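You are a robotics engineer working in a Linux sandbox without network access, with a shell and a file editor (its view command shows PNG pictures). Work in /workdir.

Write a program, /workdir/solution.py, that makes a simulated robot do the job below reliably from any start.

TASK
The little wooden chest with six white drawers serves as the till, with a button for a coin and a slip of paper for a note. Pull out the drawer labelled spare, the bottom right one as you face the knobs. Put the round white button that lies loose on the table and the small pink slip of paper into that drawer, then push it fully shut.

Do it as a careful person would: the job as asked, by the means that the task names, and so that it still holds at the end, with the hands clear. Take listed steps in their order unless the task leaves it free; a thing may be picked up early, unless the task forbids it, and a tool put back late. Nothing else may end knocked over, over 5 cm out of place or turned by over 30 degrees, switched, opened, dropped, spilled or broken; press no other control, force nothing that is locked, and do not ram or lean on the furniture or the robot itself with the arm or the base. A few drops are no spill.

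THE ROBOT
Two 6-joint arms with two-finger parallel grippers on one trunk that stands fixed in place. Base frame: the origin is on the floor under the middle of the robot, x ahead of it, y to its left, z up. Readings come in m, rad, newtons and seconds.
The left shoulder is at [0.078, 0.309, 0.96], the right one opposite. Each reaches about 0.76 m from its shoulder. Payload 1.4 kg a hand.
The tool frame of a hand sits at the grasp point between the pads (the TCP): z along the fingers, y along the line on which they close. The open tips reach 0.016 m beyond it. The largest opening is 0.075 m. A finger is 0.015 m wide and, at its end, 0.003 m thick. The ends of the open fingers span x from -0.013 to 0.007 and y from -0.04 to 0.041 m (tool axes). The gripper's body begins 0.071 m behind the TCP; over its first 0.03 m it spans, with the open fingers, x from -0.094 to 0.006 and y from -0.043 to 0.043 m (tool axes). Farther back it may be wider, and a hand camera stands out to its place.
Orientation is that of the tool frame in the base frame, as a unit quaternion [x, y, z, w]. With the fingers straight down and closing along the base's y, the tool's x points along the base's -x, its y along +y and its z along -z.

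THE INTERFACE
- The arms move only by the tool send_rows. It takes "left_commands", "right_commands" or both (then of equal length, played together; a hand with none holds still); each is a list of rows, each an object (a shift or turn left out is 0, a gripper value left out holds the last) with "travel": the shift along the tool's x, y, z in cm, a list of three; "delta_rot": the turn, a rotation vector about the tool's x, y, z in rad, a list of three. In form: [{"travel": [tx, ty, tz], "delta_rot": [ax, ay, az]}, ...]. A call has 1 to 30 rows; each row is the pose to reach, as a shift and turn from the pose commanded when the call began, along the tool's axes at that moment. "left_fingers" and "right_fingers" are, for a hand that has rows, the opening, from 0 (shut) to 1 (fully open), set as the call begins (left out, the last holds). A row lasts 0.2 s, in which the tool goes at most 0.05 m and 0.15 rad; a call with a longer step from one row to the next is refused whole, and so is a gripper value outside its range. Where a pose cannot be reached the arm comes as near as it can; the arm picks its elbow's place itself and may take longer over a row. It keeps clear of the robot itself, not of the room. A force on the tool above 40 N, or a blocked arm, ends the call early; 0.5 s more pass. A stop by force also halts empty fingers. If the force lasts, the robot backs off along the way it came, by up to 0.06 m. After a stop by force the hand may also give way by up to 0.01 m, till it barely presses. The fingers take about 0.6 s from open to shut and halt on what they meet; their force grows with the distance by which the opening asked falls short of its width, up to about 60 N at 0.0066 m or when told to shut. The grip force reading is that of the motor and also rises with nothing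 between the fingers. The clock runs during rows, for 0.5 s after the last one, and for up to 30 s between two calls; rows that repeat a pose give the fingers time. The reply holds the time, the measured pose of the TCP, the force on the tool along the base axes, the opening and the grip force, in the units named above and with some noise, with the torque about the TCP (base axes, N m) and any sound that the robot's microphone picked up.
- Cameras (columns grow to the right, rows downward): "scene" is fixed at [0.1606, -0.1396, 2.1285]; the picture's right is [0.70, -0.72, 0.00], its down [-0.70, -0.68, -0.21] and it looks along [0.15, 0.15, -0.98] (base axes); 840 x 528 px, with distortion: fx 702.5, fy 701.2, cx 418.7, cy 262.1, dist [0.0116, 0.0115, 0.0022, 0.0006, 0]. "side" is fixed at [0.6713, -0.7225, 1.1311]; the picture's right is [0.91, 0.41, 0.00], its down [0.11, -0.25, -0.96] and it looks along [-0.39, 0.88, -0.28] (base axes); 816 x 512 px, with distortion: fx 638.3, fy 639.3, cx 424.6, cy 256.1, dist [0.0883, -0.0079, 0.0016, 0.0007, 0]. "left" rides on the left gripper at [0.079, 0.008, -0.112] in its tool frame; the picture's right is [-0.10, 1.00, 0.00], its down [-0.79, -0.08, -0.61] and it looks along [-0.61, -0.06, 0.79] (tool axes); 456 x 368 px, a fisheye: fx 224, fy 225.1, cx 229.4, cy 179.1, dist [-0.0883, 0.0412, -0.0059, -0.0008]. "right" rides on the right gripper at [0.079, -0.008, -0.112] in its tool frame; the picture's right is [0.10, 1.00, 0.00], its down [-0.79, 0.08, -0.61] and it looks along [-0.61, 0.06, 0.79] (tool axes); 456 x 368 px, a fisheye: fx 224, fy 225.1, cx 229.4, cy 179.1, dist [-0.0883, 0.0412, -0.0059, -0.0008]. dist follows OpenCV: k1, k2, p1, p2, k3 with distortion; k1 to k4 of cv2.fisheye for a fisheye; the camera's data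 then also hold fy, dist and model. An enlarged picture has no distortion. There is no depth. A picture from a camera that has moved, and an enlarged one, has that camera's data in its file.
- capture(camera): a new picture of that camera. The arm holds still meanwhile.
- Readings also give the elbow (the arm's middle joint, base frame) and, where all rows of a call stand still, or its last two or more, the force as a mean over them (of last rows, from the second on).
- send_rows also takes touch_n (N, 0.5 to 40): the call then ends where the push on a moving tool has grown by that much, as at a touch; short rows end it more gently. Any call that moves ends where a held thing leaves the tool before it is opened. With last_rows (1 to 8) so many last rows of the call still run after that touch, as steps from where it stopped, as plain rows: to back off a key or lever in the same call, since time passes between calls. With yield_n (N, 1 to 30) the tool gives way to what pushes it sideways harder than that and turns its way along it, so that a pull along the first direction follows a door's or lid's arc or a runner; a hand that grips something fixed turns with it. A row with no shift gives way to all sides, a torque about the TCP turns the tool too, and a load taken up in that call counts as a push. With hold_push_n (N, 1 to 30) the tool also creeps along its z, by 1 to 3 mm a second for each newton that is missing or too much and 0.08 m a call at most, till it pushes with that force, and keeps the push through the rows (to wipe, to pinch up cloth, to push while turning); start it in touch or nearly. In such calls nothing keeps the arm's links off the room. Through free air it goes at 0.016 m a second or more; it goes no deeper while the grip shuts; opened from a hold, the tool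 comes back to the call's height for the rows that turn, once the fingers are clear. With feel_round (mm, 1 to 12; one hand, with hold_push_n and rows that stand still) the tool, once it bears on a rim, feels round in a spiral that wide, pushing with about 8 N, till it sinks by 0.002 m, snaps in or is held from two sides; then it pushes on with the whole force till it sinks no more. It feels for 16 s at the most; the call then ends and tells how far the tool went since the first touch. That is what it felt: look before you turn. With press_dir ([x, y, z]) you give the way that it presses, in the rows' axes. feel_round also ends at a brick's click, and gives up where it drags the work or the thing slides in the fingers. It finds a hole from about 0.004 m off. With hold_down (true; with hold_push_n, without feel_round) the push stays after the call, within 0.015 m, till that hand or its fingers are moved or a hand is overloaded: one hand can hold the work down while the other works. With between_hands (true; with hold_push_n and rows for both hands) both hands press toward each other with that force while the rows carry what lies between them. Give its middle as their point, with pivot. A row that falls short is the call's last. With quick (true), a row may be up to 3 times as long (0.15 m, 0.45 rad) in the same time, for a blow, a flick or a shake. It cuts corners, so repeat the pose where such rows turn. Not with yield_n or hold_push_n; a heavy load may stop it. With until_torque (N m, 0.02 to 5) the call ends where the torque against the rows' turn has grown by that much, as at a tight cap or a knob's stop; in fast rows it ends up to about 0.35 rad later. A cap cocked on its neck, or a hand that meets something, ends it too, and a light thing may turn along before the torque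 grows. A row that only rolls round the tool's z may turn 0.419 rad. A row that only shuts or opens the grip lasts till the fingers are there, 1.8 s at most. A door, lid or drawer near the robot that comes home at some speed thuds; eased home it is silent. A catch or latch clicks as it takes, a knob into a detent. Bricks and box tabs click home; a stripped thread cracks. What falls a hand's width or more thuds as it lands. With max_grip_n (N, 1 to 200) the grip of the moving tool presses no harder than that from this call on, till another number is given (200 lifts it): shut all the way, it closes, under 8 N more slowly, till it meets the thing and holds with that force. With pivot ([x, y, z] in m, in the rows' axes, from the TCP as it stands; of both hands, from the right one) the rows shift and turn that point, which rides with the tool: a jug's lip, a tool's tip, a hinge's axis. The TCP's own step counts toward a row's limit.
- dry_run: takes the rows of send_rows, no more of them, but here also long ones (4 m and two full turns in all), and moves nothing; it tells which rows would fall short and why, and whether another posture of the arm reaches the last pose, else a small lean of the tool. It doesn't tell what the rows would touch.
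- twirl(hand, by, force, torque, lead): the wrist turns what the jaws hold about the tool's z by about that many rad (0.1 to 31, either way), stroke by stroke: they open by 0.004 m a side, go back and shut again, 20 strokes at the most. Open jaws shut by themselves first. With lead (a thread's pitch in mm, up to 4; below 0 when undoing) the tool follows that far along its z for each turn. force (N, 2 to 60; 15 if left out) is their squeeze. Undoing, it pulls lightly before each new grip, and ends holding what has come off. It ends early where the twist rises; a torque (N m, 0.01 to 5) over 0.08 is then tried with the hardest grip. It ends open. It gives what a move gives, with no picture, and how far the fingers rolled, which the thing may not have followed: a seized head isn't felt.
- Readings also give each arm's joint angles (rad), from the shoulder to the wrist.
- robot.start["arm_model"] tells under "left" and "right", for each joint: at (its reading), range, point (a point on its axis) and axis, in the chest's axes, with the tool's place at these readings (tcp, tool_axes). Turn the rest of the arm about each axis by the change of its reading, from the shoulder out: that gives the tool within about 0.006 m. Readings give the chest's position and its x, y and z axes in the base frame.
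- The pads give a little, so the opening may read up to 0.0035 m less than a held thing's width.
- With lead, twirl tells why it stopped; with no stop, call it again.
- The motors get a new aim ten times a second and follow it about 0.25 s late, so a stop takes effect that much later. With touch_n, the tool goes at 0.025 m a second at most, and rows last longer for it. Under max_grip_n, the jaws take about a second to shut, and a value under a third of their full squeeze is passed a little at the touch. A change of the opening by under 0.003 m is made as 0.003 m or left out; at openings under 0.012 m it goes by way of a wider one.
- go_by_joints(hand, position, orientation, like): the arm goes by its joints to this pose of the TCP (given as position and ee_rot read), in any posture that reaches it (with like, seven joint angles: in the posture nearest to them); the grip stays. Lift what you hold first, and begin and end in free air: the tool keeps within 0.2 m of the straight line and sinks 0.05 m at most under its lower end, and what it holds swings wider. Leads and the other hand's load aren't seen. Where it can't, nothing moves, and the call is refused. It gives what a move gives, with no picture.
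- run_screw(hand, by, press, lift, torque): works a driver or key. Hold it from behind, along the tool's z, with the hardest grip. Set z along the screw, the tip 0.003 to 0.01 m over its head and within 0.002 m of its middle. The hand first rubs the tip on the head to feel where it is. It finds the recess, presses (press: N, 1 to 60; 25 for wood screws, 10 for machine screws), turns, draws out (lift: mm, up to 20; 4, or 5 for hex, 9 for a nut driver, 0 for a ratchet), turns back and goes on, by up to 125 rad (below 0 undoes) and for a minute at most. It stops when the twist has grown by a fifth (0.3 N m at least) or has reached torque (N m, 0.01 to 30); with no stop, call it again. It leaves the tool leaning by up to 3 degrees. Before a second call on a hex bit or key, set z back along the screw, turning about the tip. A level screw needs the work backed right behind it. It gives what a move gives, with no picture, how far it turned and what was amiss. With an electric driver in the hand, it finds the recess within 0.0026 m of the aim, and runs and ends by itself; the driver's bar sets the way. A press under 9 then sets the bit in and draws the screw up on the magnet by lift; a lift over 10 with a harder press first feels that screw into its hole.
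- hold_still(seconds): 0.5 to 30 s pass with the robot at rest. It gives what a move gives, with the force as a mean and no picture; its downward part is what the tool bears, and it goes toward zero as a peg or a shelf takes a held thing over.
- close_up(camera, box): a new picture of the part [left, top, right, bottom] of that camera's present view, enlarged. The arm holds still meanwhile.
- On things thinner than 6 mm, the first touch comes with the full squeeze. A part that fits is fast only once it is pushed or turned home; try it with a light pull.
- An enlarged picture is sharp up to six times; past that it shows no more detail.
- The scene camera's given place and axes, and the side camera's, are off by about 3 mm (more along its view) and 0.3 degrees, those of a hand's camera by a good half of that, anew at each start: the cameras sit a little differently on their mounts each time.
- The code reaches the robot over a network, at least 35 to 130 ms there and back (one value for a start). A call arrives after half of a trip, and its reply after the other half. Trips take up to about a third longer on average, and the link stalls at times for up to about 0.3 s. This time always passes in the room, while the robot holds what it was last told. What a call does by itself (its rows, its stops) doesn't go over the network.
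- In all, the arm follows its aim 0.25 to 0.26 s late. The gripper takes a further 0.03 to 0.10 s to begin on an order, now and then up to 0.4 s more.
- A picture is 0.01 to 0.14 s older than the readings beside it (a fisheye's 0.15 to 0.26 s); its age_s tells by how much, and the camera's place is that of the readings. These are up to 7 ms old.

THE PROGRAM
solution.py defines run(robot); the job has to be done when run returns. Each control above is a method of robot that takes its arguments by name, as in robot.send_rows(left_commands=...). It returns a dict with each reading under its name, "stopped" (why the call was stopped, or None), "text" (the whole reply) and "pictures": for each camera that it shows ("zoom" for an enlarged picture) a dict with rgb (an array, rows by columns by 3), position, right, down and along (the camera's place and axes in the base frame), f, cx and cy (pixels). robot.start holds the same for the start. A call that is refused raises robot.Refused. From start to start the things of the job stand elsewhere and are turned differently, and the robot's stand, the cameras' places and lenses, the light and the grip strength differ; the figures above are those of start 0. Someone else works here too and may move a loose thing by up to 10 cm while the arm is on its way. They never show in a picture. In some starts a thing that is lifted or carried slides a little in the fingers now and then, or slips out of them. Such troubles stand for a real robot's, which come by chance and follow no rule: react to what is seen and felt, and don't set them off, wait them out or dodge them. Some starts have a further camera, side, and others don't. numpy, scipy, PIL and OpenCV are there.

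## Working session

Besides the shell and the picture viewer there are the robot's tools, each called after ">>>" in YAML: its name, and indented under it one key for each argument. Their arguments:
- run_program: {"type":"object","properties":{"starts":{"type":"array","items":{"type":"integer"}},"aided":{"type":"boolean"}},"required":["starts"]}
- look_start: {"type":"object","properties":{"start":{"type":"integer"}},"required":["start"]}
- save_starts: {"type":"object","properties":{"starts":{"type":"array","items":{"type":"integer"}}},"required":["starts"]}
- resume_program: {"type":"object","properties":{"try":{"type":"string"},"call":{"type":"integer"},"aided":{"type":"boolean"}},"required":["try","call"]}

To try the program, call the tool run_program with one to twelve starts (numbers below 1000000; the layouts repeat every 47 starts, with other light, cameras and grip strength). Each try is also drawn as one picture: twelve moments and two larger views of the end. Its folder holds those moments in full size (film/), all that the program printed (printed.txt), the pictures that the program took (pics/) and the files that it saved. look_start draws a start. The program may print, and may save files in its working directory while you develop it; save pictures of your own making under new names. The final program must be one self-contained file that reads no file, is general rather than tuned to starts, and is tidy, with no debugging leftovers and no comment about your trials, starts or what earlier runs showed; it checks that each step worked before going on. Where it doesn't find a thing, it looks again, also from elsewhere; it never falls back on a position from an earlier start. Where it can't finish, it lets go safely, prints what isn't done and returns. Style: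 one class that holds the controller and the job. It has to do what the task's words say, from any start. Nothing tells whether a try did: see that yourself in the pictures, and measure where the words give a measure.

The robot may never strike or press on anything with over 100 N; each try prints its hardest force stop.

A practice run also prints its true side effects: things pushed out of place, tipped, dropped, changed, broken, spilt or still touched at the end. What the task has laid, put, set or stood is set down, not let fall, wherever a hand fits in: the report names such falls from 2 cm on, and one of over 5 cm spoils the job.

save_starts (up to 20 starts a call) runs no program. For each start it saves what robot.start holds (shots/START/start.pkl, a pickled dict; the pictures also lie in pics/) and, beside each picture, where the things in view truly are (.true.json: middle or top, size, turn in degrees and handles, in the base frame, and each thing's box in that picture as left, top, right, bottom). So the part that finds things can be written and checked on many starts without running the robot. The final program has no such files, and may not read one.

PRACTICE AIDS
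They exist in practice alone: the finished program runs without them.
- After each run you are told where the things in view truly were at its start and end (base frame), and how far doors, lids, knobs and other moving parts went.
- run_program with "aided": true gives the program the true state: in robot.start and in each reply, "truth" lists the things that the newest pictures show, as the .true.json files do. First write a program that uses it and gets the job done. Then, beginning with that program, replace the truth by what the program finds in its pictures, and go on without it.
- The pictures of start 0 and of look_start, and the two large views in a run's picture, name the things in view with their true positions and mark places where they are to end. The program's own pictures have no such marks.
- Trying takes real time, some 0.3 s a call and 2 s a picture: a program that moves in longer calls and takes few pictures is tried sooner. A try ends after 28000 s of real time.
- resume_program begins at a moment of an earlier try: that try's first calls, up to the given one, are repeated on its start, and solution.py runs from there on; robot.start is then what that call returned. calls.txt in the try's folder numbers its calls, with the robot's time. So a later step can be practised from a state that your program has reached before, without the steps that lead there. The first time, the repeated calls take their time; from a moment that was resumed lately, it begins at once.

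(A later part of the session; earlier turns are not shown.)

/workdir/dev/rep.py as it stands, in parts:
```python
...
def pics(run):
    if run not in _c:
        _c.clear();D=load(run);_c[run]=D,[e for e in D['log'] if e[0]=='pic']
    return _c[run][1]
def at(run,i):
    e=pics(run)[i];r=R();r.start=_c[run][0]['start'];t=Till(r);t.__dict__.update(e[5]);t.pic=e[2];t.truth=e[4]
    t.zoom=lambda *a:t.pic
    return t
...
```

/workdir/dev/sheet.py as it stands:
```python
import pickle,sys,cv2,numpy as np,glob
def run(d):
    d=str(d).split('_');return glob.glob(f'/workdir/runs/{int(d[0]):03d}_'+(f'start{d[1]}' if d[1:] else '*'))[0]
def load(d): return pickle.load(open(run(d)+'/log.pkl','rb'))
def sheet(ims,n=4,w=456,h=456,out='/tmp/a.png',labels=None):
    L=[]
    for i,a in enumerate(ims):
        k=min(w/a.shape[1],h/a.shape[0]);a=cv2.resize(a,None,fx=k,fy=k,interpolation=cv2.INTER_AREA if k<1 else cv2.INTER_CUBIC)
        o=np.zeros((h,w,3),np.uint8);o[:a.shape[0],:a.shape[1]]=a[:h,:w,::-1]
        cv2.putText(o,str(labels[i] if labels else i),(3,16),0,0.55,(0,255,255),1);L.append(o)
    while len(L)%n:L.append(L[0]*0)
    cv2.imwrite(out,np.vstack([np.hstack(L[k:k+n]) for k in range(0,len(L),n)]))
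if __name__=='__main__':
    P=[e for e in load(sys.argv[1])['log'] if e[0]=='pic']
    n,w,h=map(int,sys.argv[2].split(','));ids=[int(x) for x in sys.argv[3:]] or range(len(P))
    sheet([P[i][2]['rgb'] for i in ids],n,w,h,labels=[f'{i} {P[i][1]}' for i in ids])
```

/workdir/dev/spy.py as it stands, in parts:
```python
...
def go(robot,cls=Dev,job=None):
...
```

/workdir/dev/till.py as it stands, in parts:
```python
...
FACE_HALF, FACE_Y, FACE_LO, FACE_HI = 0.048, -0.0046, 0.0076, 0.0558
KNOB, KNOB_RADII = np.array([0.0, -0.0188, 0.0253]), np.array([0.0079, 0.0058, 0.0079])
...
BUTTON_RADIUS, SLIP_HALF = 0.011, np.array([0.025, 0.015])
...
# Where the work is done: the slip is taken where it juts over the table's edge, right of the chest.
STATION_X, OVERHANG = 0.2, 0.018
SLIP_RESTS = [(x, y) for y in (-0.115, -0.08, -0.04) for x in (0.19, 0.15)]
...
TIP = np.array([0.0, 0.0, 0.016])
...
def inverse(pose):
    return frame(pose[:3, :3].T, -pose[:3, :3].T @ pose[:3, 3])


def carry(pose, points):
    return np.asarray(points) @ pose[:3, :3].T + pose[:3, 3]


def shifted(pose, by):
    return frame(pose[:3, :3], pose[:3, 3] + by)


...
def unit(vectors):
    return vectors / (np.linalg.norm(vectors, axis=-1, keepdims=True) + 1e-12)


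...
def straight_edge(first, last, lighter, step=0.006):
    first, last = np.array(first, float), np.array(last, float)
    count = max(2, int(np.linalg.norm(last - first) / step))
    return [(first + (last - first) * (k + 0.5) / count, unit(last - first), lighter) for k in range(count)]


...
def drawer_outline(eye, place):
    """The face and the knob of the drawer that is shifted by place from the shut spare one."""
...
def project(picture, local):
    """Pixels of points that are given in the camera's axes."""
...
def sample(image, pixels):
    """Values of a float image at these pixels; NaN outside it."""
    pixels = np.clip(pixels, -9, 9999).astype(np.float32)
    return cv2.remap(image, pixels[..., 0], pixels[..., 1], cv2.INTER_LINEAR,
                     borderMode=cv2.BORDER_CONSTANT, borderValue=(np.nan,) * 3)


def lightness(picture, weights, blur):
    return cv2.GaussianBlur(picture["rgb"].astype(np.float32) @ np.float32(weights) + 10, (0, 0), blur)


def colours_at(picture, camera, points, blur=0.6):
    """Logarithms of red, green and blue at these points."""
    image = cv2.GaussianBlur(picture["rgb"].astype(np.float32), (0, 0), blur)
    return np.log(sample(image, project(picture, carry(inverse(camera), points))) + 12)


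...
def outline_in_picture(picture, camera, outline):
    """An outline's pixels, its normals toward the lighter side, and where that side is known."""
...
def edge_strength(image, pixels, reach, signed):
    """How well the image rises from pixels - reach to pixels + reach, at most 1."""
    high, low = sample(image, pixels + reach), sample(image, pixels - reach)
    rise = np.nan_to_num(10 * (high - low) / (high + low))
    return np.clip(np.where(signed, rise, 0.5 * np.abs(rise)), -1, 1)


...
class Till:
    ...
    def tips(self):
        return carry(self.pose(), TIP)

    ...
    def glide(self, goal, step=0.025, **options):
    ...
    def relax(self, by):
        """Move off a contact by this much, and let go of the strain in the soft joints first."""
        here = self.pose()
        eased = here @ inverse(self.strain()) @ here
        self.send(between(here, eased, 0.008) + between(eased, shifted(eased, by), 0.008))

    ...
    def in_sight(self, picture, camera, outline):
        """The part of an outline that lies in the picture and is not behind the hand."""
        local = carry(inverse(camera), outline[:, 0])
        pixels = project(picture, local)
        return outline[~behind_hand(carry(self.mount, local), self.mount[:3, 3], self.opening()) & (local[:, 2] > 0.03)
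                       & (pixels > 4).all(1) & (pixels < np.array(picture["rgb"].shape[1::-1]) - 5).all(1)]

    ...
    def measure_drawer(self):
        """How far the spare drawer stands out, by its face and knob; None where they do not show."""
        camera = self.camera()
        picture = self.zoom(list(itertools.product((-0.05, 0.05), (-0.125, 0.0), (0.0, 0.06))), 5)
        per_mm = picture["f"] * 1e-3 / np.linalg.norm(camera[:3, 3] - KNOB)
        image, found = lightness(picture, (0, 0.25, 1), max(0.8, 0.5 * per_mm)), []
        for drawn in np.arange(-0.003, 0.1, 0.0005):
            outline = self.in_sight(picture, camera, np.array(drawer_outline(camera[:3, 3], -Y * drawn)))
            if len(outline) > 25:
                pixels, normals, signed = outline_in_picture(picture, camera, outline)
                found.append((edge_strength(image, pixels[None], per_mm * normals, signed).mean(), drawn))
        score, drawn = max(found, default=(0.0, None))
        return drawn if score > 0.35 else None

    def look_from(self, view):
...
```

```bash
cd /workdir; sed -n 760,1100p dev/till.py; cat dev/spy.py; cat dev/rep.py
```

```text
        goal = hand_pose(*view)
        if np.allclose(self.pose(), goal, atol=0.02):
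            return True
        self.travel(goal, MAX_OPENING)
        return self.take_bearings()

    # ------------------------------------------------------------ finding things

    def find_chest(self):
        self.fit_fingers(self.lens)
        if self.reading["left_position"][1] < 0.38:
            self.swing_aside("left", (0.27, 0.45))
        for _ in range(2):
            for camera in ("scene", "side"):
                if camera in self.robot.start["pictures"]:
                    score, *place = chest_in_picture(self.robot.capture(camera=camera)["pictures"][camera])
                    self.reset_calibration(*place)
                    if score > 0.45 and sum(self.look_from(view) for view in CHEST_VIEWS) and self.look_from(FRONT_VIEWS[0]):
                        return
            self.swing_aside("right", (0.27, -0.35))
        raise RuntimeError("the chest was not found")

    def find_edge(self):
        """The table's edge is the one line that shows at the same place from two viewpoints."""
        clearness = []
        for view in EDGE_VIEWS:
            self.look_from(view)
            places, clear = self.measure_edge(self.robot.capture(camera="right")["pictures"]["right"], 0.08, -0.21, -0.1)
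            clearness.append(cv2.GaussianBlur(clear, (0, 0), 3).ravel())
        self.edge = places[np.prod(clearness, 0).argmax()]

    def locate(self, thing):
        """Where the thing lies on the table. If that is not known, look from one place after another."""
        for view in TABLE_VIEWS:
            if self.spots[thing] is None:
                self.look_from(view)
                picture = self.robot.capture(camera="right")["pictures"]["right"]
                spot = self.match_thing(thing, picture, (-0.3, self.edge - 0.03), (0.4, 0.2), 0.0, 0.002, 0.003,
                                        np.radians(np.arange(0, 180, 15)))
                self.spots[thing] = None if spot is None else self.look_at(thing, spot)
        return self.spots[thing]

    def in_drawer(self, thing):
        for view in INSIDE_VIEWS:
            self.look_from(view)
            low, high = (-INNER_HALF, -self.drawn), (INNER_HALF, 0.02)
            picture = self.zoom([(x, y, FLOOR_Z) for x in (low[0], high[0]) for y in (low[1], high[1])], 5)
            if self.match_thing(thing, picture, low, high, FLOOR_Z, 0.001, 0.002, np.radians(np.arange(0, 180, 6))) is not None:
                return True
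        return False

    def check_drawer(self):
        """Measure how far the drawer stands out, after the hand has worked on it."""
        self.chest_may_have_moved()
        for view in FRONT_VIEWS:
            drawn = self.measure_drawer() if self.look_from(view) else None
            if drawn is not None:
                self.drawn = float(drawn) if drawn > 0.0012 else 0.0
                return
        raise RuntimeError("the drawer cannot be seen")

    # ------------------------------------------------------------ working the drawer

    def pull_drawer(self):
        for _ in range(4):
            if self.drawn > DRAWN_OUT - 0.004:
                return
            knob, out = KNOB - Y * self.drawn, -Y * (DRAWN_OUT - self.drawn)
            grasps = (hand_pose(knob, heading, pitch, 90) for pitch in (70, 66, 62, 58) for heading in (120, 130, 110))
            ways = (approach(shifted(grasp, 0.004 * grasp[:3, 2]), 0.035) for grasp in grasps)
            way = next((way for way in ways if self.within_reach(way + [shifted(pose, out) for pose in way])), None)
            if way is None:
                raise RuntimeError("the knob is out of reach")
            self.travel(way[0], 0.026)
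            self.take_bearings()
            self.settle(way[1])
            self.glide(way[2], 0.005)
            self.settle(way[2])
            self.grip(0.0, max_grip_n=25)
            if self.opening() > 0.008:
                goal = shifted(self.pose(), out)
                self.glide(shifted(goal, 0.012 * Y), 0.008)
                self.glide(goal, 0.004)
                self.drawn = DRAWN_OUT
            self.grip(0.026)
            self.relax(-0.03 * way[2][:3, 2])
            self.check_drawer()
        if self.drawn <= DRAWN_OUT - 0.004:
            raise RuntimeError("the drawer does not come out")

    def shut_drawer(self):
        """Ease the drawer home with the shut fingertips on its face, beside the knob."""
        for beyond in (0.001, 0.002, 0.003, 0.005):
            if self.drawn == 0:
                return
            pushes = (hand_pose((0.031, FACE_Y, 0.03), heading, pitch, 90) for pitch in (62, 55) for heading in (105, 115))
            homes = (shifted(push, Y * (FACE_Y - carry(push, hand_points(0.0))[:, 1].max())) for push in pushes)
            ways = ([shifted(home, -Y * (self.drawn + 0.02)), home] for home in homes)
            way = next((way for way in ways if self.within_reach(way)), None)
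            if way is None:
                raise RuntimeError("the drawer's face is out of reach")
            self.travel(way[0], 0.0)
            self.take_bearings()
            self.settle(way[0], 0.002)
            self.glide(shifted(way[1], -0.012 * Y), 0.008)
            for _ in range(2):
                self.glide(shifted(way[1], beyond * Y), 0.002)
            self.drawn = 0.0
            self.relax(-0.03 * Y)
            self.check_drawer()
        if self.drawn:
            raise RuntimeError("the drawer does not shut")

    # ------------------------------------------------------------ sliding things over the table

    def come_over(self, thing, way, opening):
        """Go to the start of a way to the thing and look at it again. Returns the shift that the way
        needs, or None where the thing is no longer there."""
        spot = self.spots[thing]
        self.travel(way[0], opening)
        self.take_bearings()
        if unit(self.camera()[:3, 3] - (*spot[:2], 0.0))[2] < 0.4:
            return np.zeros(3)
        self.spots[thing] = seen = self.look_at(thing, spot)
        if seen is None or np.linalg.norm((seen - spot)[:2]) > 0.008:
            return None
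        return np.r_[(seen - spot)[:2], 0.0]

    def free_paths(self, thing, ends):
        """Paths from the thing to one of these ends that keep away from the other thing."""
        start, other = self.spots[thing][:2], self.spots[SLIP if thing == BUTTON else BUTTON]
        lane = [(start[0] + 0.03, -0.085), (0.09, -0.085)] if start[0] < 0.06 else [(start[0] + 0.04, start[1])]
        paths = [spaced([start, *via, end], 0.018) for end in ends for via in ([], lane)]
        if other is None:
            return paths
        room = min(APART, np.linalg.norm(other[:2] - start) - 0.002)
        return [path for path in paths if np.linalg.norm(path - other[:2], axis=1).min() > room]

    def slide(self, thing, paths, twist=0.0):
        """Press the fingertips on the thing and draw it along one of the paths, turning it by twist
        (degrees). False where the hand has no room for any of them."""
        spot = self.spots[thing]
        opening, off_middle = (0.014, 0.008) if thing == SLIP else (0.0, 0.0)
        leans = (0,) if thing == SLIP else (0, -15, 15, -30)

        def way_for(path, heading, pitch, lean):
            turns = np.linspace(0, twist, len(path))
            angles = spot[2] + np.radians(turns)
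            points = np.c_[path + off_middle * np.c_[np.cos(angles), np.sin(angles)], np.full(len(path), THICKNESS[thing])]
            poses = [touch_pose(point, heading + by - twist / 2, pitch, lean) for point, by in zip(points, turns)]
            return approach(poses[0]) + poses[1:]

        way = self.roomiest((way_for(path, heading, pitch, lean) for pitch in (12, 22, 32, 42, 52) for lean in leans
                             for heading in HEADINGS for path in paths[:4]), opening, 0.012, 0.001)
        if way is None:
            return False
        shift = self.come_over(thing, way, opening)
        if shift is None:
            return True
        self.settle(shifted(way[2], shift - 0.008 * way[2][:3, 2]))
        self.glide(shifted(way[2], shift - 0.004 * Z), 0.003)
        for pose in through(way[2:], 0.02, 0.15) + [way[-1]] * 3:
            press = self.tips()[2] - carry(self.strain(), TIP)[2]
            goal = shifted(pose, Z * (self.tips()[2] - carry(pose, TIP)[2] + press - 0.005))
            if np.linalg.norm((carry(way[-1], TIP) - self.tips())[:2]) < 0.0015 and not twist:
                break
            if self.glide(goal, 0.006):
                break
        moved = carry(self.pose() @ inverse(shifted(way[2], shift)), (*self.spots[thing][:2], 0.0))
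        self.relax(0.012 * Z)
        self.travel(shifted(way[-1], (way[0] - way[2])[:3, 3] + 0.02 * Z))
        self.take_bearings()
        self.spots[thing] = self.look_at(thing, moved)
        return True

    def lay_out(self):
        """With the drawer shut, slide the things to where the hand gets at them once it is open."""
        for _ in range(6):
            button, slip = (None if thing in self.stowed else self.locate(thing) for thing in (BUTTON, SLIP))
            slip_far = slip is not None and (slip[0] < 0.11 or slip[1] > -0.02)
            paths = self.free_paths(SLIP, SLIP_RESTS) if slip_far else None
            if button is not None and (paths == [] or self.way_to_button(DRAWN_OUT) is None):
                if self.slide(BUTTON, self.free_paths(BUTTON, BUTTON_RESTS)):
                    continue
            if not (paths and self.slide(SLIP, paths)):
                return

    # ------------------------------------------------------------ taking and laying down

    def way_to_button(self, drawn):
        poses = (touch_pose((*self.spots[BUTTON][:2], 0.0), heading, pitch) for pitch in (15, 25, 5) for heading in HEADINGS)
        ways = (approach(shifted(pose, 0.003 * unit(pose[:3, 0] * (1, 1, 0)))) for pose in poses)
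        return self.roomiest(ways, 0.036, 0.014, 0.009, chest_boxes(drawn))

    def take_button(self):
        """True once the button is held, False where that needs another try, None where there is no room."""
        way = self.way_to_button(self.drawn)
        if way is None:
            return False if self.slide(BUTTON, self.free_paths(BUTTON, BUTTON_RESTS)) else None
        shift = self.come_over(BUTTON, way, 0.036)
        if shift is None:
            return False
        self.settle(shifted(way[2], shift + 0.008 * Z))
        self.glide(shifted(way[2], shift - 0.002 * Z), 0.003)
        self.grip(0.0, max_grip_n=20)
        held = 0.016 < self.opening() < 0.025
        if not held:
            self.grip(0.036)
        self.spots[BUTTON] = None
        self.relax(0.025 * Z)
        self.load = carry(inverse(way[2]), np.c_[flat_outline(BUTTON, 0)[0], np.zeros(24)] + carry(way[2], TIP) * (1, 1, 0))
        return held and self.opening() > 0.016

    def take_slip(self):
        """As take_button. The slip is slid out over the table's edge and taken there by its faces."""
        x, y, angle = self.spots[SLIP]
        askew = 90 - np.degrees(angle)
        if abs(x - STATION_X) > 0.025 or abs(askew) > 20 or abs(self.edge + SLIP_HALF[0] - y - OVERHANG) > 0.004:
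            twist = np.clip(askew, -45, 45) * (abs(askew) > 8)
            end = (STATION_X, self.edge + (SLIP_HALF[0] - OVERHANG if abs(askew - twist) < 12 else 0.05))
            return False if self.slide(SLIP, self.free_paths(SLIP, [end]), twist) else None
        tips = np.array([x - (y - self.edge + 0.01) / np.tan(angle), self.edge - 0.0025, 0.004])
        grasps = (hand_pose(tips, 90, pitch, 90) for pitch in (72, 68, 64, 60, 55))
        ways = ([shifted(grasp, (0, -0.035, 0.025)), shifted(grasp, -0.03 * Y), grasp] for grasp in grasps)
        way = next((way for way in ways if self.within_reach(way)), None)
        if way is None:
            return None
        self.travel(way[0], 0.032)
        self.take_bearings()
        self.settle(way[1])
        self.glide(shifted(way[2], -0.004 * Y), 0.006)
        self.settle(way[2])
        self.grip(0.0, max_grip_n=30)
        self.spots[SLIP] = None
        self.load = np.array([(x, 0.0, z) for x in (-0.016, 0.0, 0.016) for z in (0.02, 0.035, 0.051)])
        return not self.relax(np.array([0.0, -0.005, 0.04]))

    def lay_in_drawer(self, thing):
        """Carry the held thing into the open drawer and let it go on the floor."""
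        if thing == BUTTON:
            wide = 0.027
            ends = [hand_pose((0.0, y, FLOOR_Z + 0.007), 90, pitch)
                    for pitch in (20, 25, 30, 35) for y in np.arange(-0.066, -0.04, 0.002)]
        else:
            wide = 0.01
            ends = [hand_pose((x, y, FLOOR_Z + 0.024), 90, pitch, 90)
                    for pitch in (25, 32) for y in np.arange(-0.06, -0.03, 0.003) for x in (0.018, 0.01)]
        rise = 0.055 if thing == BUTTON else 0.07
        ways = ([shifted(end, np.array([0, -back, rise]) * k / 5) for k in range(5, -1, -1)]
                for end in ends for back in (0.0, 0.01, 0.02))
        way = self.roomiest(ways, wide, 1.0, 0.0)
        if way is None:
            raise RuntimeError("the hand does not fit into the drawer")
        if self.travel(way[0]):
            return
        self.take_bearings()
        self.settle(way[0])
        for pose in (way[2], way[4], way[5]):
            if self.glide(pose, 0.006):
                break
        self.grip(wide)
        self.load = np.zeros((0, 3))
        for pose in (way[3], way[0]):
            self.glide(pose, 0.008)

    def stow(self, thing):
        for _ in range(8):
            if self.locate(thing) is None:
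                return
            held = self.take_button() if thing == BUTTON else self.take_slip()
            if held is None:
                return
            if held:
                self.lay_in_drawer(thing)
            self.load = np.zeros((0, 3))
            if held and self.in_drawer(thing):
                self.stowed.add(thing)
                return

    def work(self):
        self.find_chest()
        self.find_edge()
        for _ in range(3):
            self.lay_out()
            self.pull_drawer()
            for thing in (BUTTON, SLIP):
                if thing not in self.stowed:
                    self.stow(thing)
            self.shut_drawer()
            if len(self.stowed) == 2:
                return


def run(robot):
    Till(robot).work()
"""dev harness: runs Till with a log of calls, pictures and method results"""
import sys,pickle,time,traceback,copy;sys.path.insert(0,'/workdir/dev')
import till
from till import *
np.set_printoptions(precision=1,suppress=True,linewidth=200)
KEYS=('state','spread','seen_at','drawn','edge','mount','reading','load','aim')
class Spy:
    def __init__(s,robot): s.r=robot;s.start=robot.start;s.Refused=robot.Refused;s.log=[];s.owner=None;s.truth={};s.n=0;s.np=0;s.note(robot.start)
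    def note(s,r):
        for t in r.get('truth') or []:
            if t['name']!='button' or t['centre'][2]<.815: s.truth[t['name']]=t
    def __getattr__(s,n):
        f=getattr(s.r,n)
        def call(**kw):
            r=f(**kw);o=s.owner;s.n+=1;s.note(r)
            if 'right_commands' in kw or 'left_commands' in kw:
                s.log.append(('move','/'.join(o.stack),kw,{k:v for k,v in r.items() if k!='truth'}))
                x=[l for l in r['text'].split('\n') if not l.startswith(('left_','right_','chest','time_s','right joints','left joints'))]
                if x: o.out('   !',s.n,x)
            for k,p in r.get('pictures',{}).items():
                s.log.append(('pic','/'.join(o.stack[-2:]),p,o.reading,r.get('truth'),{k:copy.copy(getattr(o,k)) for k in KEYS},kw.get('camera')));s.np+=1
            return r
        return call
def short(v):
    if isinstance(v,np.ndarray): return str((1000*v).round(1)) if v.size<=3 else 'A'
    if isinstance(v,float): return '%.4g'%v
    if isinstance(v,list): return 'L%d'%len(v)
    if isinstance(v,tuple): return '('+','.join(short(x) for x in v)+')'
    return 'D' if isinstance(v,dict) else str(v)
class Dev(Till):
    SNAP=()
    def __init__(s,robot):
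        s.stack=[];s.f=open('trace.txt','w');super().__init__(Spy(robot));s.robot.owner=s;s.C=None
        t=s.robot.truth.get('spare drawer')
        if t: s.C=frame(turn(-Z*np.pi/4),[*t['handles'][0][:2],.76])@frame(origin=[0,.0195,0])
    def out(s,*a): print(*a,file=s.f,flush=True)
    def where(s):
        o=''
        if s.state is not None:
            P=s.pose();z=P[:3,2];o='tip %s h%.0f p%.0f'%(short(s.tips()),np.degrees(np.arctan2(z[1],z[0])),np.degrees(np.arccos(-z[2])))
        return '[%d/%d t%.0f %s w%.1f]'%(s.robot.n,s.robot.np,s.reading['time_s'],o,1000*s.opening())
    def truth(s):
        if s.C is None: return ''
        T=s.robot.truth;o=' TRUE'
        for k,n in(('b','button'),('s','pink offcut of collage paper')):
            if n in T: o+=' '+k+short(carry(inverse(s.C),T[n]['centre']))
        return o+' d%.0f'%(1000*T['spare drawer']['now'])
    def snap(s,cam='side',at=None,half=0.07):
        if cam not in s.robot.start['pictures']: cam='scene'
        P=carry(s.chest(),s.tips() if at is None else at);p=s.robot.start['pictures'][cam];L=carry(inverse(camera_pose(p)),P);u=project(p,L);h=half*p['f']/L[2];H,W=p['rgb'].shape[:2]
        s.stack.append('SNAP')
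        try: s.robot.close_up(camera=cam,box=[int(v) for v in (max(0,u[0]-h*1.6),max(0,u[1]-h),min(W,u[0]+h*1.6),min(H,u[1]+h))])
        except s.robot.Refused as e: s.out('refused',e)
        s.stack.pop()
def wrap(name,cls):
    f=getattr(cls,name)
    def g(s,*a,**k):
        s.stack.append(name);t0=time.process_time()
        if name in BIG: s.out(' '*len(s.stack)+'>',name,*[short(x) for x in a])
        try: r=f(s,*a,**k)
        finally: s.stack.pop()
        if name in QUIET: s.out(' '*len(s.stack),name,short(r[0]) if name=='match_chest' else short(r));return r
        s.out(' '*len(s.stack),name,*[short(x) for x in a if not isinstance(x,dict)][:2],'->',short(r),s.where(),s.truth() if name in TR else '','cpu%.0f'%(time.process_time()-t0) if name in BIG else '')
        if name in s.SNAP: s.snap()
        return r
    setattr(Dev,name,g)
BIG='find_chest find_edge lay_out pull_drawer shut_drawer slide take_button take_slip lay_in_drawer in_drawer'.split()
QUIET=['match_chest','fit_fingers'];TR=['look_at','measure_drawer','in_drawer']
for n in BIG+QUIET+'look_at measure_drawer grip relax settle travel'.split(): wrap(n,Till)
_mf=till.match_flat
def go(robot,cls=Dev,job=None):
    s=cls(robot)
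    def mf(*a):
        r=_mf(*a);s.out(' '*len(s.stack),'   flat',a[1],a[3],'%.2f'%r[0]);return r
    till.match_flat=mf
    try: (job or cls.work)(s)
    except Exception: s.out(traceback.format_exc());print(traceback.format_exc()[-600:])
    finally:
        s.out('edge',s.edge,'stowed',s.stowed);print('stowed',s.stowed,'drawn',s.drawn)
        pickle.dump(dict(start=s.robot.start,log=s.robot.log),open('log.pkl','wb'))
"""replay helpers: t=at(run,i) gives a Till in the state of picture i"""
import sys;sys.path.insert(0,'/workdir/dev')
from till import *
import till
from sheet import load,sheet
np.set_printoptions(precision=3,suppress=True,linewidth=200)
class R: pass
_c={}
def pics(run):
    if run not in _c:
        _c.clear();D=load(run);_c[run]=D,[e for e in D['log'] if e[0]=='pic']
    return _c[run][1]
def at(run,i):
    e=pics(run)[i];r=R();r.start=_c[run][0]['start'];t=Till(r);t.__dict__.update(e[5]);t.pic=e[2];t.truth=e[4]
    t.zoom=lambda *a:t.pic
    return t
def show(view):
    v=np.nan_to_num(np.exp(view)-12);v=v/max(1,np.percentile(v,99.5));return (255*np.clip(v,0,1)**.7).astype(np.uint8)[::-1].copy()
```

```bash
cd /workdir; ls runs | tail -5; cat dev/sheet.py; cat dev/moves.py; python3 -c "
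import sys;sys.path.insert(0,'dev')
from rep import *
for i,e in enumerate(pics('12')): print(i,e[1],e[6],e[2]['rgb'].shape[:2],end=' | ')
"
```

```text
008_start6
009_start6
010_start6
011_start6
012_start6
import pickle,sys,cv2,numpy as np,glob
def run(d):
    d=str(d).split('_');return glob.glob(f'/workdir/runs/{int(d[0]):03d}_'+(f'start{d[1]}' if d[1:] else '*'))[0]
def load(d): return pickle.load(open(run(d)+'/log.pkl','rb'))
def sheet(ims,n=4,w=456,h=456,out='/tmp/a.png',labels=None):
    L=[]
    for i,a in enumerate(ims):
        k=min(w/a.shape[1],h/a.shape[0]);a=cv2.resize(a,None,fx=k,fy=k,interpolation=cv2.INTER_AREA if k<1 else cv2.INTER_CUBIC)
        o=np.zeros((h,w,3),np.uint8);o[:a.shape[0],:a.shape[1]]=a[:h,:w,::-1]
        cv2.putText(o,str(labels[i] if labels else i),(3,16),0,0.55,(0,255,255),1);L.append(o)
    while len(L)%n:L.append(L[0]*0)
    cv2.imwrite(out,np.vstack([np.hstack(L[k:k+n]) for k in range(0,len(L),n)]))
if __name__=='__main__':
    P=[e for e in load(sys.argv[1])['log'] if e[0]=='pic']
    n,w,h=map(int,sys.argv[2].split(','));ids=[int(x) for x in sys.argv[3:]] or range(len(P))
    sheet([P[i][2]['rgb'] for i in ids],n,w,h,labels=[f'{i} {P[i][1]}' for i in ids])
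import sys;sys.path.insert(0,'/workdir/dev')
from rep import *
np.set_printoptions(precision=1,suppress=True,linewidth=200)
run=sys.argv[1];D=load(run);t=None;n=0;k=-1;t0,t1=map(float,sys.argv[2:4])
for e in D['log']:
    if e[0]=='pic': k+=1;continue
    if not t0<=e[3]['time_s']<=t1 or 'right_commands' not in e[2]: prev=e[3];continue
    t=at(run,min(k+1,len(pics(run))-1));t.reading=prev;A=t.pose();a=t.tips();t.reading=prev=e[3]
    row=e[2]['right_commands'][-1];d=carry(A@frame(turn(row['delta_rot']),np.array(row['travel'])/100),TIP)-a
    print(e[3]['time_s'],e[1].split('/')[-1],len(e[2]['right_commands']),'cmd',1000*d,'tip',1000*t.tips(),'F',t.chest()[:3,:3].T@e[3]['right_ft_force'],e[3]['right_grip_width'],e[3]['stopped'] or '')
0 find_chest scene (528, 840) | 1 find_chest right (456, 456) | 2 find_chest right (456, 456) | 3 find_chest right (456, 456) | 4 find_edge right (456, 456) | 5 find_edge right (368, 456) | 6 find_edge right (456, 456) | 7 find_edge right (368, 456) | 8 lay_out right (456, 456) | 9 lay_out right (368, 456) | 10 lay_out/look_at right (456, 456) | 11 lay_out right (456, 456) | 12 lay_out right (368, 456) | 13 lay_out/look_at right (456, 456) | 14 lay_out/slide right (456, 456) | 15 slide/look_at right (456, 456) | 16 slide/SNAP side (510, 816) | 17 lay_out/slide right (456, 456) | 18 slide/look_at right (456, 456) | 19 pull_drawer right (456, 456) | 20 pull_drawer/SNAP side (510, 816) | 21 pull_drawer/SNAP side (510, 816) | 22 pull_drawer/SNAP side (510, 816) | 23 pull_drawer right (456, 456) | 24 pull_drawer/measure_drawer right (456, 456) | 25 pull_drawer right (456, 456) | 26 pull_drawer/measure_drawer right (456, 456) | 27 take_button right (456, 456) | 28 take_button/look_at right (456, 456) | 29 take_button/SNAP side (510, 816) | 30 take_button/SNAP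 side (510, 816) | 31 lay_in_drawer right (456, 456) | 32 lay_in_drawer/SNAP side (510, 816) | 33 in_drawer right (456, 456) | 34 in_drawer right (456, 456) | 35 travel/SNAP side (510, 816) | 36 take_slip/slide right (456, 456) | 37 slide/look_at right (456, 456) | 38 slide/SNAP side (510, 816) | 39 take_slip/slide right (456, 456) | 40 slide/look_at right (456, 456) | 41 take_slip right (456, 456) | 42 take_slip/SNAP side (510, 816) | 43 take_slip/SNAP side (510, 816) | 44 lay_in_drawer right (456, 456) | 45 lay_in_drawer/SNAP side (510, 816) | 46 in_drawer right (456, 456) | 47 in_drawer right (456, 456) | 48 shut_drawer right (456, 456) | 49 shut_drawer/SNAP side (510, 816) | 50 shut_drawer right (456, 456) | 51 shut_drawer/measure_drawer right (456, 456) | # notes (dev only)
```

```bash
cd /workdir; python3 dev/sheet.py 12 3,456,456 24 26 34 47 51 23
```

```text
(no output)
```

View /tmp/a.png

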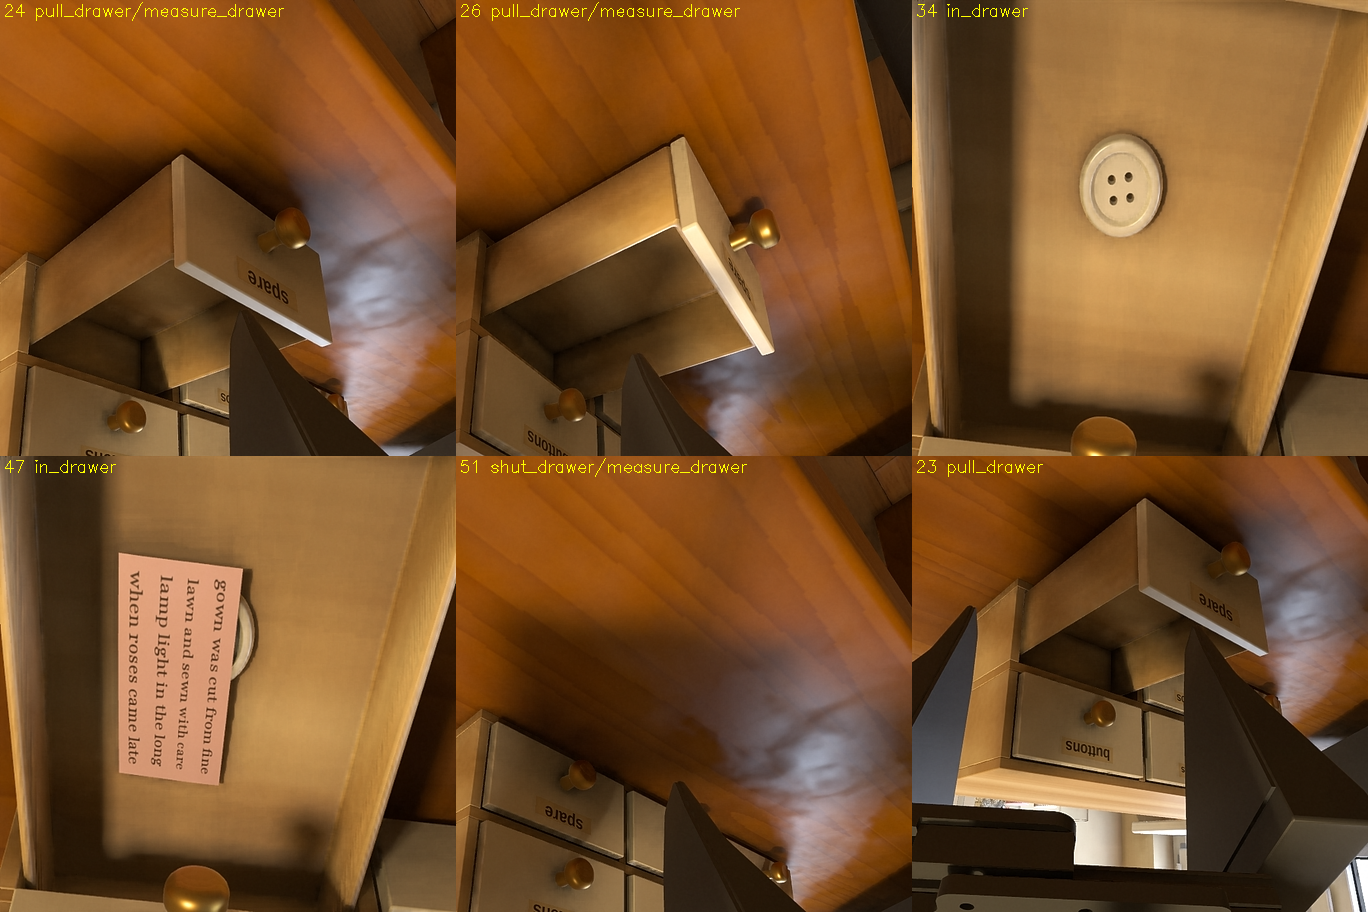

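```bash
cd /workdir; cat > dev/md.py <<'EOF'
import sys;sys.path.insert(0,'/workdir/dev')
from rep import *
def slab(eye):
    e=[];near=FACE_HALF-.002
    for y,z in((FACE_Y,FACE_LO),(FACE_Y,FACE_HI),(0,FACE_HI)): e+=straight_edge((-near,y,z),(near,y,z),0*Z,.004)
    for x,y in((-FACE_HALF,FACE_Y),(FACE_HALF,FACE_Y),(FACE_HALF,0)): e+=straight_edge((x,y,FACE_LO+.002),(x,y,FACE_HI-.002),0*Z,.004)
    view = unit((eye - KNOB) / KNOB_RADII);across = unit(np.cross(view, Z));upward = np.cross(view, across)
    for a in np.arange(16)*np.pi/8:
        r=(across*np.cos(a)+upward*np.sin(a))*KNOB_RADII
        if r[1]<.003: e.append((KNOB+r,unit((upward*np.cos(a)-across*np.sin(a))*KNOB_RADII),0*Z))
    return np.array(e)
def md(t,kind):
    camera=t.camera();picture=t.pic
    per_mm = picture["f"] * 1e-3 / np.linalg.norm(camera[:3, 3] - KNOB)
    image=np.log(cv2.GaussianBlur(picture['rgb'].astype(np.float32),(0,0),max(.8,.4*per_mm))+12);found=[]
    for drawn in np.arange(-0.003, 0.1, 0.0005):
        if kind: o=slab(camera[:3,3]+Y*drawn);o[:,0]-=Y*drawn
        else: o=np.array(drawer_outline(camera[:3, 3], -Y * drawn))
        o=t.in_sight(picture,camera,o)
        px,n,_=outline_in_picture(picture,camera,o)
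        st=np.nan_to_num(sample(image,(px+.8*per_mm*n)[None])-sample(image,(px-.8*per_mm*n)[None]))[0]
        found.append((np.tanh(np.linalg.norm(st,axis=1)/.4).mean(),drawn))
    f=np.array(found);b=f[:,0].argmax();return f[b,0].round(2),(1000*f[b,1]).round(1),f[np.abs(f[:,1]-f[b,1])>.008,0].max().round(2)
if __name__=='__main__':
  for run in sys.argv[1:]:
    for i,e in enumerate(pics(run)):
        if e[1].endswith('measure_drawer'):
            t=at(run,i);tr=[x['now'] for x in (t.truth or []) if x['name']=='spare drawer']
            print(run,i,tr,md(t,0),md(t,1),t.measure_drawer())
EOF
python3 dev/md.py 12 | sed 's/np.float[0-9]*//g'; python3 dev/moves.py 12 170 200
```

```text
12 24 [0.095] ((0.89), (95.5), (0.34)) ((0.86), (95.5), (0.45)) None
12 26 [0.095] ((0.76), (96.5), (0.36)) ((0.72), (96.5), (0.43)) 0.0915
12 51 [0.0] ((0.93), (0.0), (0.34)) ((0.87), (0.5), (0.33)) 0.0005
170.4 travel 1 cmd [ 0.2 -0.3  6.8] tip [ 10.4 -53.5 110.1] F [ 0.1 -0.1 -2. ] 0.075 
174.0 travel 15 cmd [-6.1 41.2 46.8] tip [  1.   -7.6 159.8] F [ 0.  -8.9 -2.3] 0.075 
178.3 travel 14 cmd [ 20.9 -99.8 -92.6] tip [  31.2 -115.1   79.7] F [-0.3  0.8  2.9] 0.0 
179.5 travel 3 cmd [ -0.6  -1.4 -49.4] tip [  29.6 -121.2   30.5] F [-0.3  0.4  3.4] 0.0 
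180.8 settle 1 cmd [ 2.1  1.9 -0.2] tip [  31.3 -120.7   30.4] F [-3.  -1.1  2.1] 0.0 
184.0 shut_drawer 13 cmd [ -0.9 101.2   3.2] tip [ 30.9 -20.8  30.8] F [-0.5 -3.2  3.4] 0.0 
186.2 shut_drawer 8 cmd [-0.  14.2 -0.3] tip [31.5 -8.  28.1] F [-1.6 -5.3  1.8] 0.0 
187.2 shut_drawer 2 cmd [-0.4  1.5  1.9] tip [30.1 -7.3 26.9] F [ 1.8 -0.  -0.7] 0.0 
188.7 relax 5 cmd [ -0.8 -33.5  -5.2] tip [ 28.  -37.3  17.6] F [ 0.2  2.8 -3.2] 0.0 
193.0 travel 18 cmd [ 53.1 -62.5  74.8] tip [ 81.6 -91.1  92.5] F [ 3.1  3.  -1.5] 0.075 
```

```bash
cd /workdir; cp dev/till.py dev/till_v1.py; python3 - <<'EOF'
s=open('dev/till.py').read()
def rep(a,b,n=1):
    global s
    assert s.count(a)==n,(a,s.count(a));s=s.replace(a,b)
rep('''        image, found = lightness(picture, (0, 0.25, 1), max(0.8, 0.5 * per_mm)), []
''','''        image, found = log_colours(picture, max(0.8, 0.4 * per_mm)), []
''')
rep('''                pixels, normals, signed = outline_in_picture(picture, camera, outline)
                found.append((edge_strength(image, pixels[None], per_mm * normals, signed).mean(), drawn))
        score, drawn = max(found, default=(0.0, None))
        return drawn if score > 0.35 else None
''','''                pixels, normals, _ = outline_in_picture(picture, camera, outline)
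                near, far = sample(image, np.array([pixels - 0.8 * per_mm * normals, pixels + 0.8 * per_mm * normals]))
                found.append((np.tanh(np.linalg.norm(np.nan_to_num(near - far), axis=1) / 0.4).mean(), drawn))
        score, drawn = max(found, default=(0.0, None))
        return drawn if score > 0.5 else None
''')
rep('''def colours_at(picture, camera, points, blur=0.6):
    """Logarithms of red, green and blue at these points."""
    image = cv2.GaussianBlur(picture["rgb"].astype(np.float32), (0, 0), blur)
    return np.log(sample(image, project(picture, carry(inverse(camera), points))) + 12)
''','''def log_colours(picture, blur):
    return np.log(cv2.GaussianBlur(picture["rgb"].astype(np.float32), (0, 0), blur) + 12)


def colours_at(picture, camera, points, blur=0.6):
    """Logarithms of red, green and blue at these points."""
    return sample(log_colours(picture, blur), project(picture, carry(inverse(camera), points)))
''')
rep('''            self.glide(shifted(way[1], -0.012 * Y), 0.008)
            for _ in range(2):
                self.glide(shifted(way[1], beyond * Y), 0.002)
            self.drawn = 0.0
            self.relax(-0.03 * Y)
''','''            for offset, step in ((-0.025, 0.008), (-0.008, 0.003), (beyond, 0.0006), (beyond, 0.0006)):
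                if offset > -self.drawn - 0.01 and self.glide(shifted(way[1], offset * Y), step):
                    break
            self.drawn = 0.0
            self.glide(shifted(way[1], (0.0, -0.035, 0.01)), 0.008)
''')
rep("STATION_X, OVERHANG = 0.2, 0.018","STATION_X, OVERHANG = 0.2, 0.015")
rep('''        if abs(x - STATION_X) > 0.025 or abs(askew) > 20 or abs(self.edge + SLIP_HALF[0] - y - OVERHANG) > 0.004:
''','''        if abs(x - STATION_X) > 0.025 or abs(askew) > 20 or self.edge + SLIP_HALF[0] - y < OVERHANG - 0.004:
''')
rep('''        self.load = np.array([(x, 0.0, z) for x in (-0.016, 0.0, 0.016) for z in (0.02, 0.035, 0.051)])
''','''        juts = y + SLIP_HALF[0] - tips[1]
        self.load = TIP + [(side, 0.0, along * juts) for side in (-0.016, 0.0, 0.016) for along in (0.1, 0.5, 1.0)]
''')
open('dev/till.py','w').write(s)
EOF
python3 dev/md.py 12 | sed 's/np.float[0-9]*//g'; cat > solution.py <<'EOF'
import sys;sys.path.insert(0,'/workdir/dev')
from spy import *
def run(robot): go(robot)
EOF
python3 -c "
import numpy as np
b=np.load('dev/buttons.npy');print({i:tuple((1000*x).round().astype(int).tolist()) for i,x in enumerate(b[:47])})"
```

```text
12 24 [0.095] ((0.89), (95.5), (0.34)) ((0.86), (95.5), (0.45)) 0.0955
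12 26 [0.095] ((0.76), (96.5), (0.36)) ((0.72), (96.5), (0.43)) 0.0965
12 51 [0.0] ((0.93), (0.0), (0.34)) ((0.87), (0.5), (0.33)) 0.0
{0: (214, 22), 1: (58, -45), 2: (214, -130), 3: (-8, -147), 4: (-2, -143), 5: (26, -125), 6: (134, 0), 7: (206, -118), 8: (141, -56), 9: (186, -50), 10: (168, -94), 11: (-17, -25), 12: (156, -111), 13: (226, -92), 14: (71, -37), 15: (141, -104), 16: (150, -114), 17: (209, -85), 18: (120, -109), 19: (233, -118), 20: (88, -84), 21: (95, 75), 22: (120, -90), 23: (79, -49), 24: (-20, -86), 25: (-13, -123), 26: (98, 61), 27: (218, -58), 28: (79, -93), 29: (174, 60), 30: (139, -27), 31: (61, -59), 32: (69, -146), 33: (107, 58), 34: (102, -45), 35: (245, -61), 36: (8, -133), 37: (93, 60), 38: (226, -49), 39: (136, -141), 40: (33, -31), 41: (190, -49), 42: (211, -117), 43: (106, -111), 44: (112, -48), 45: (141, 53), 46: (125, 76)}
```

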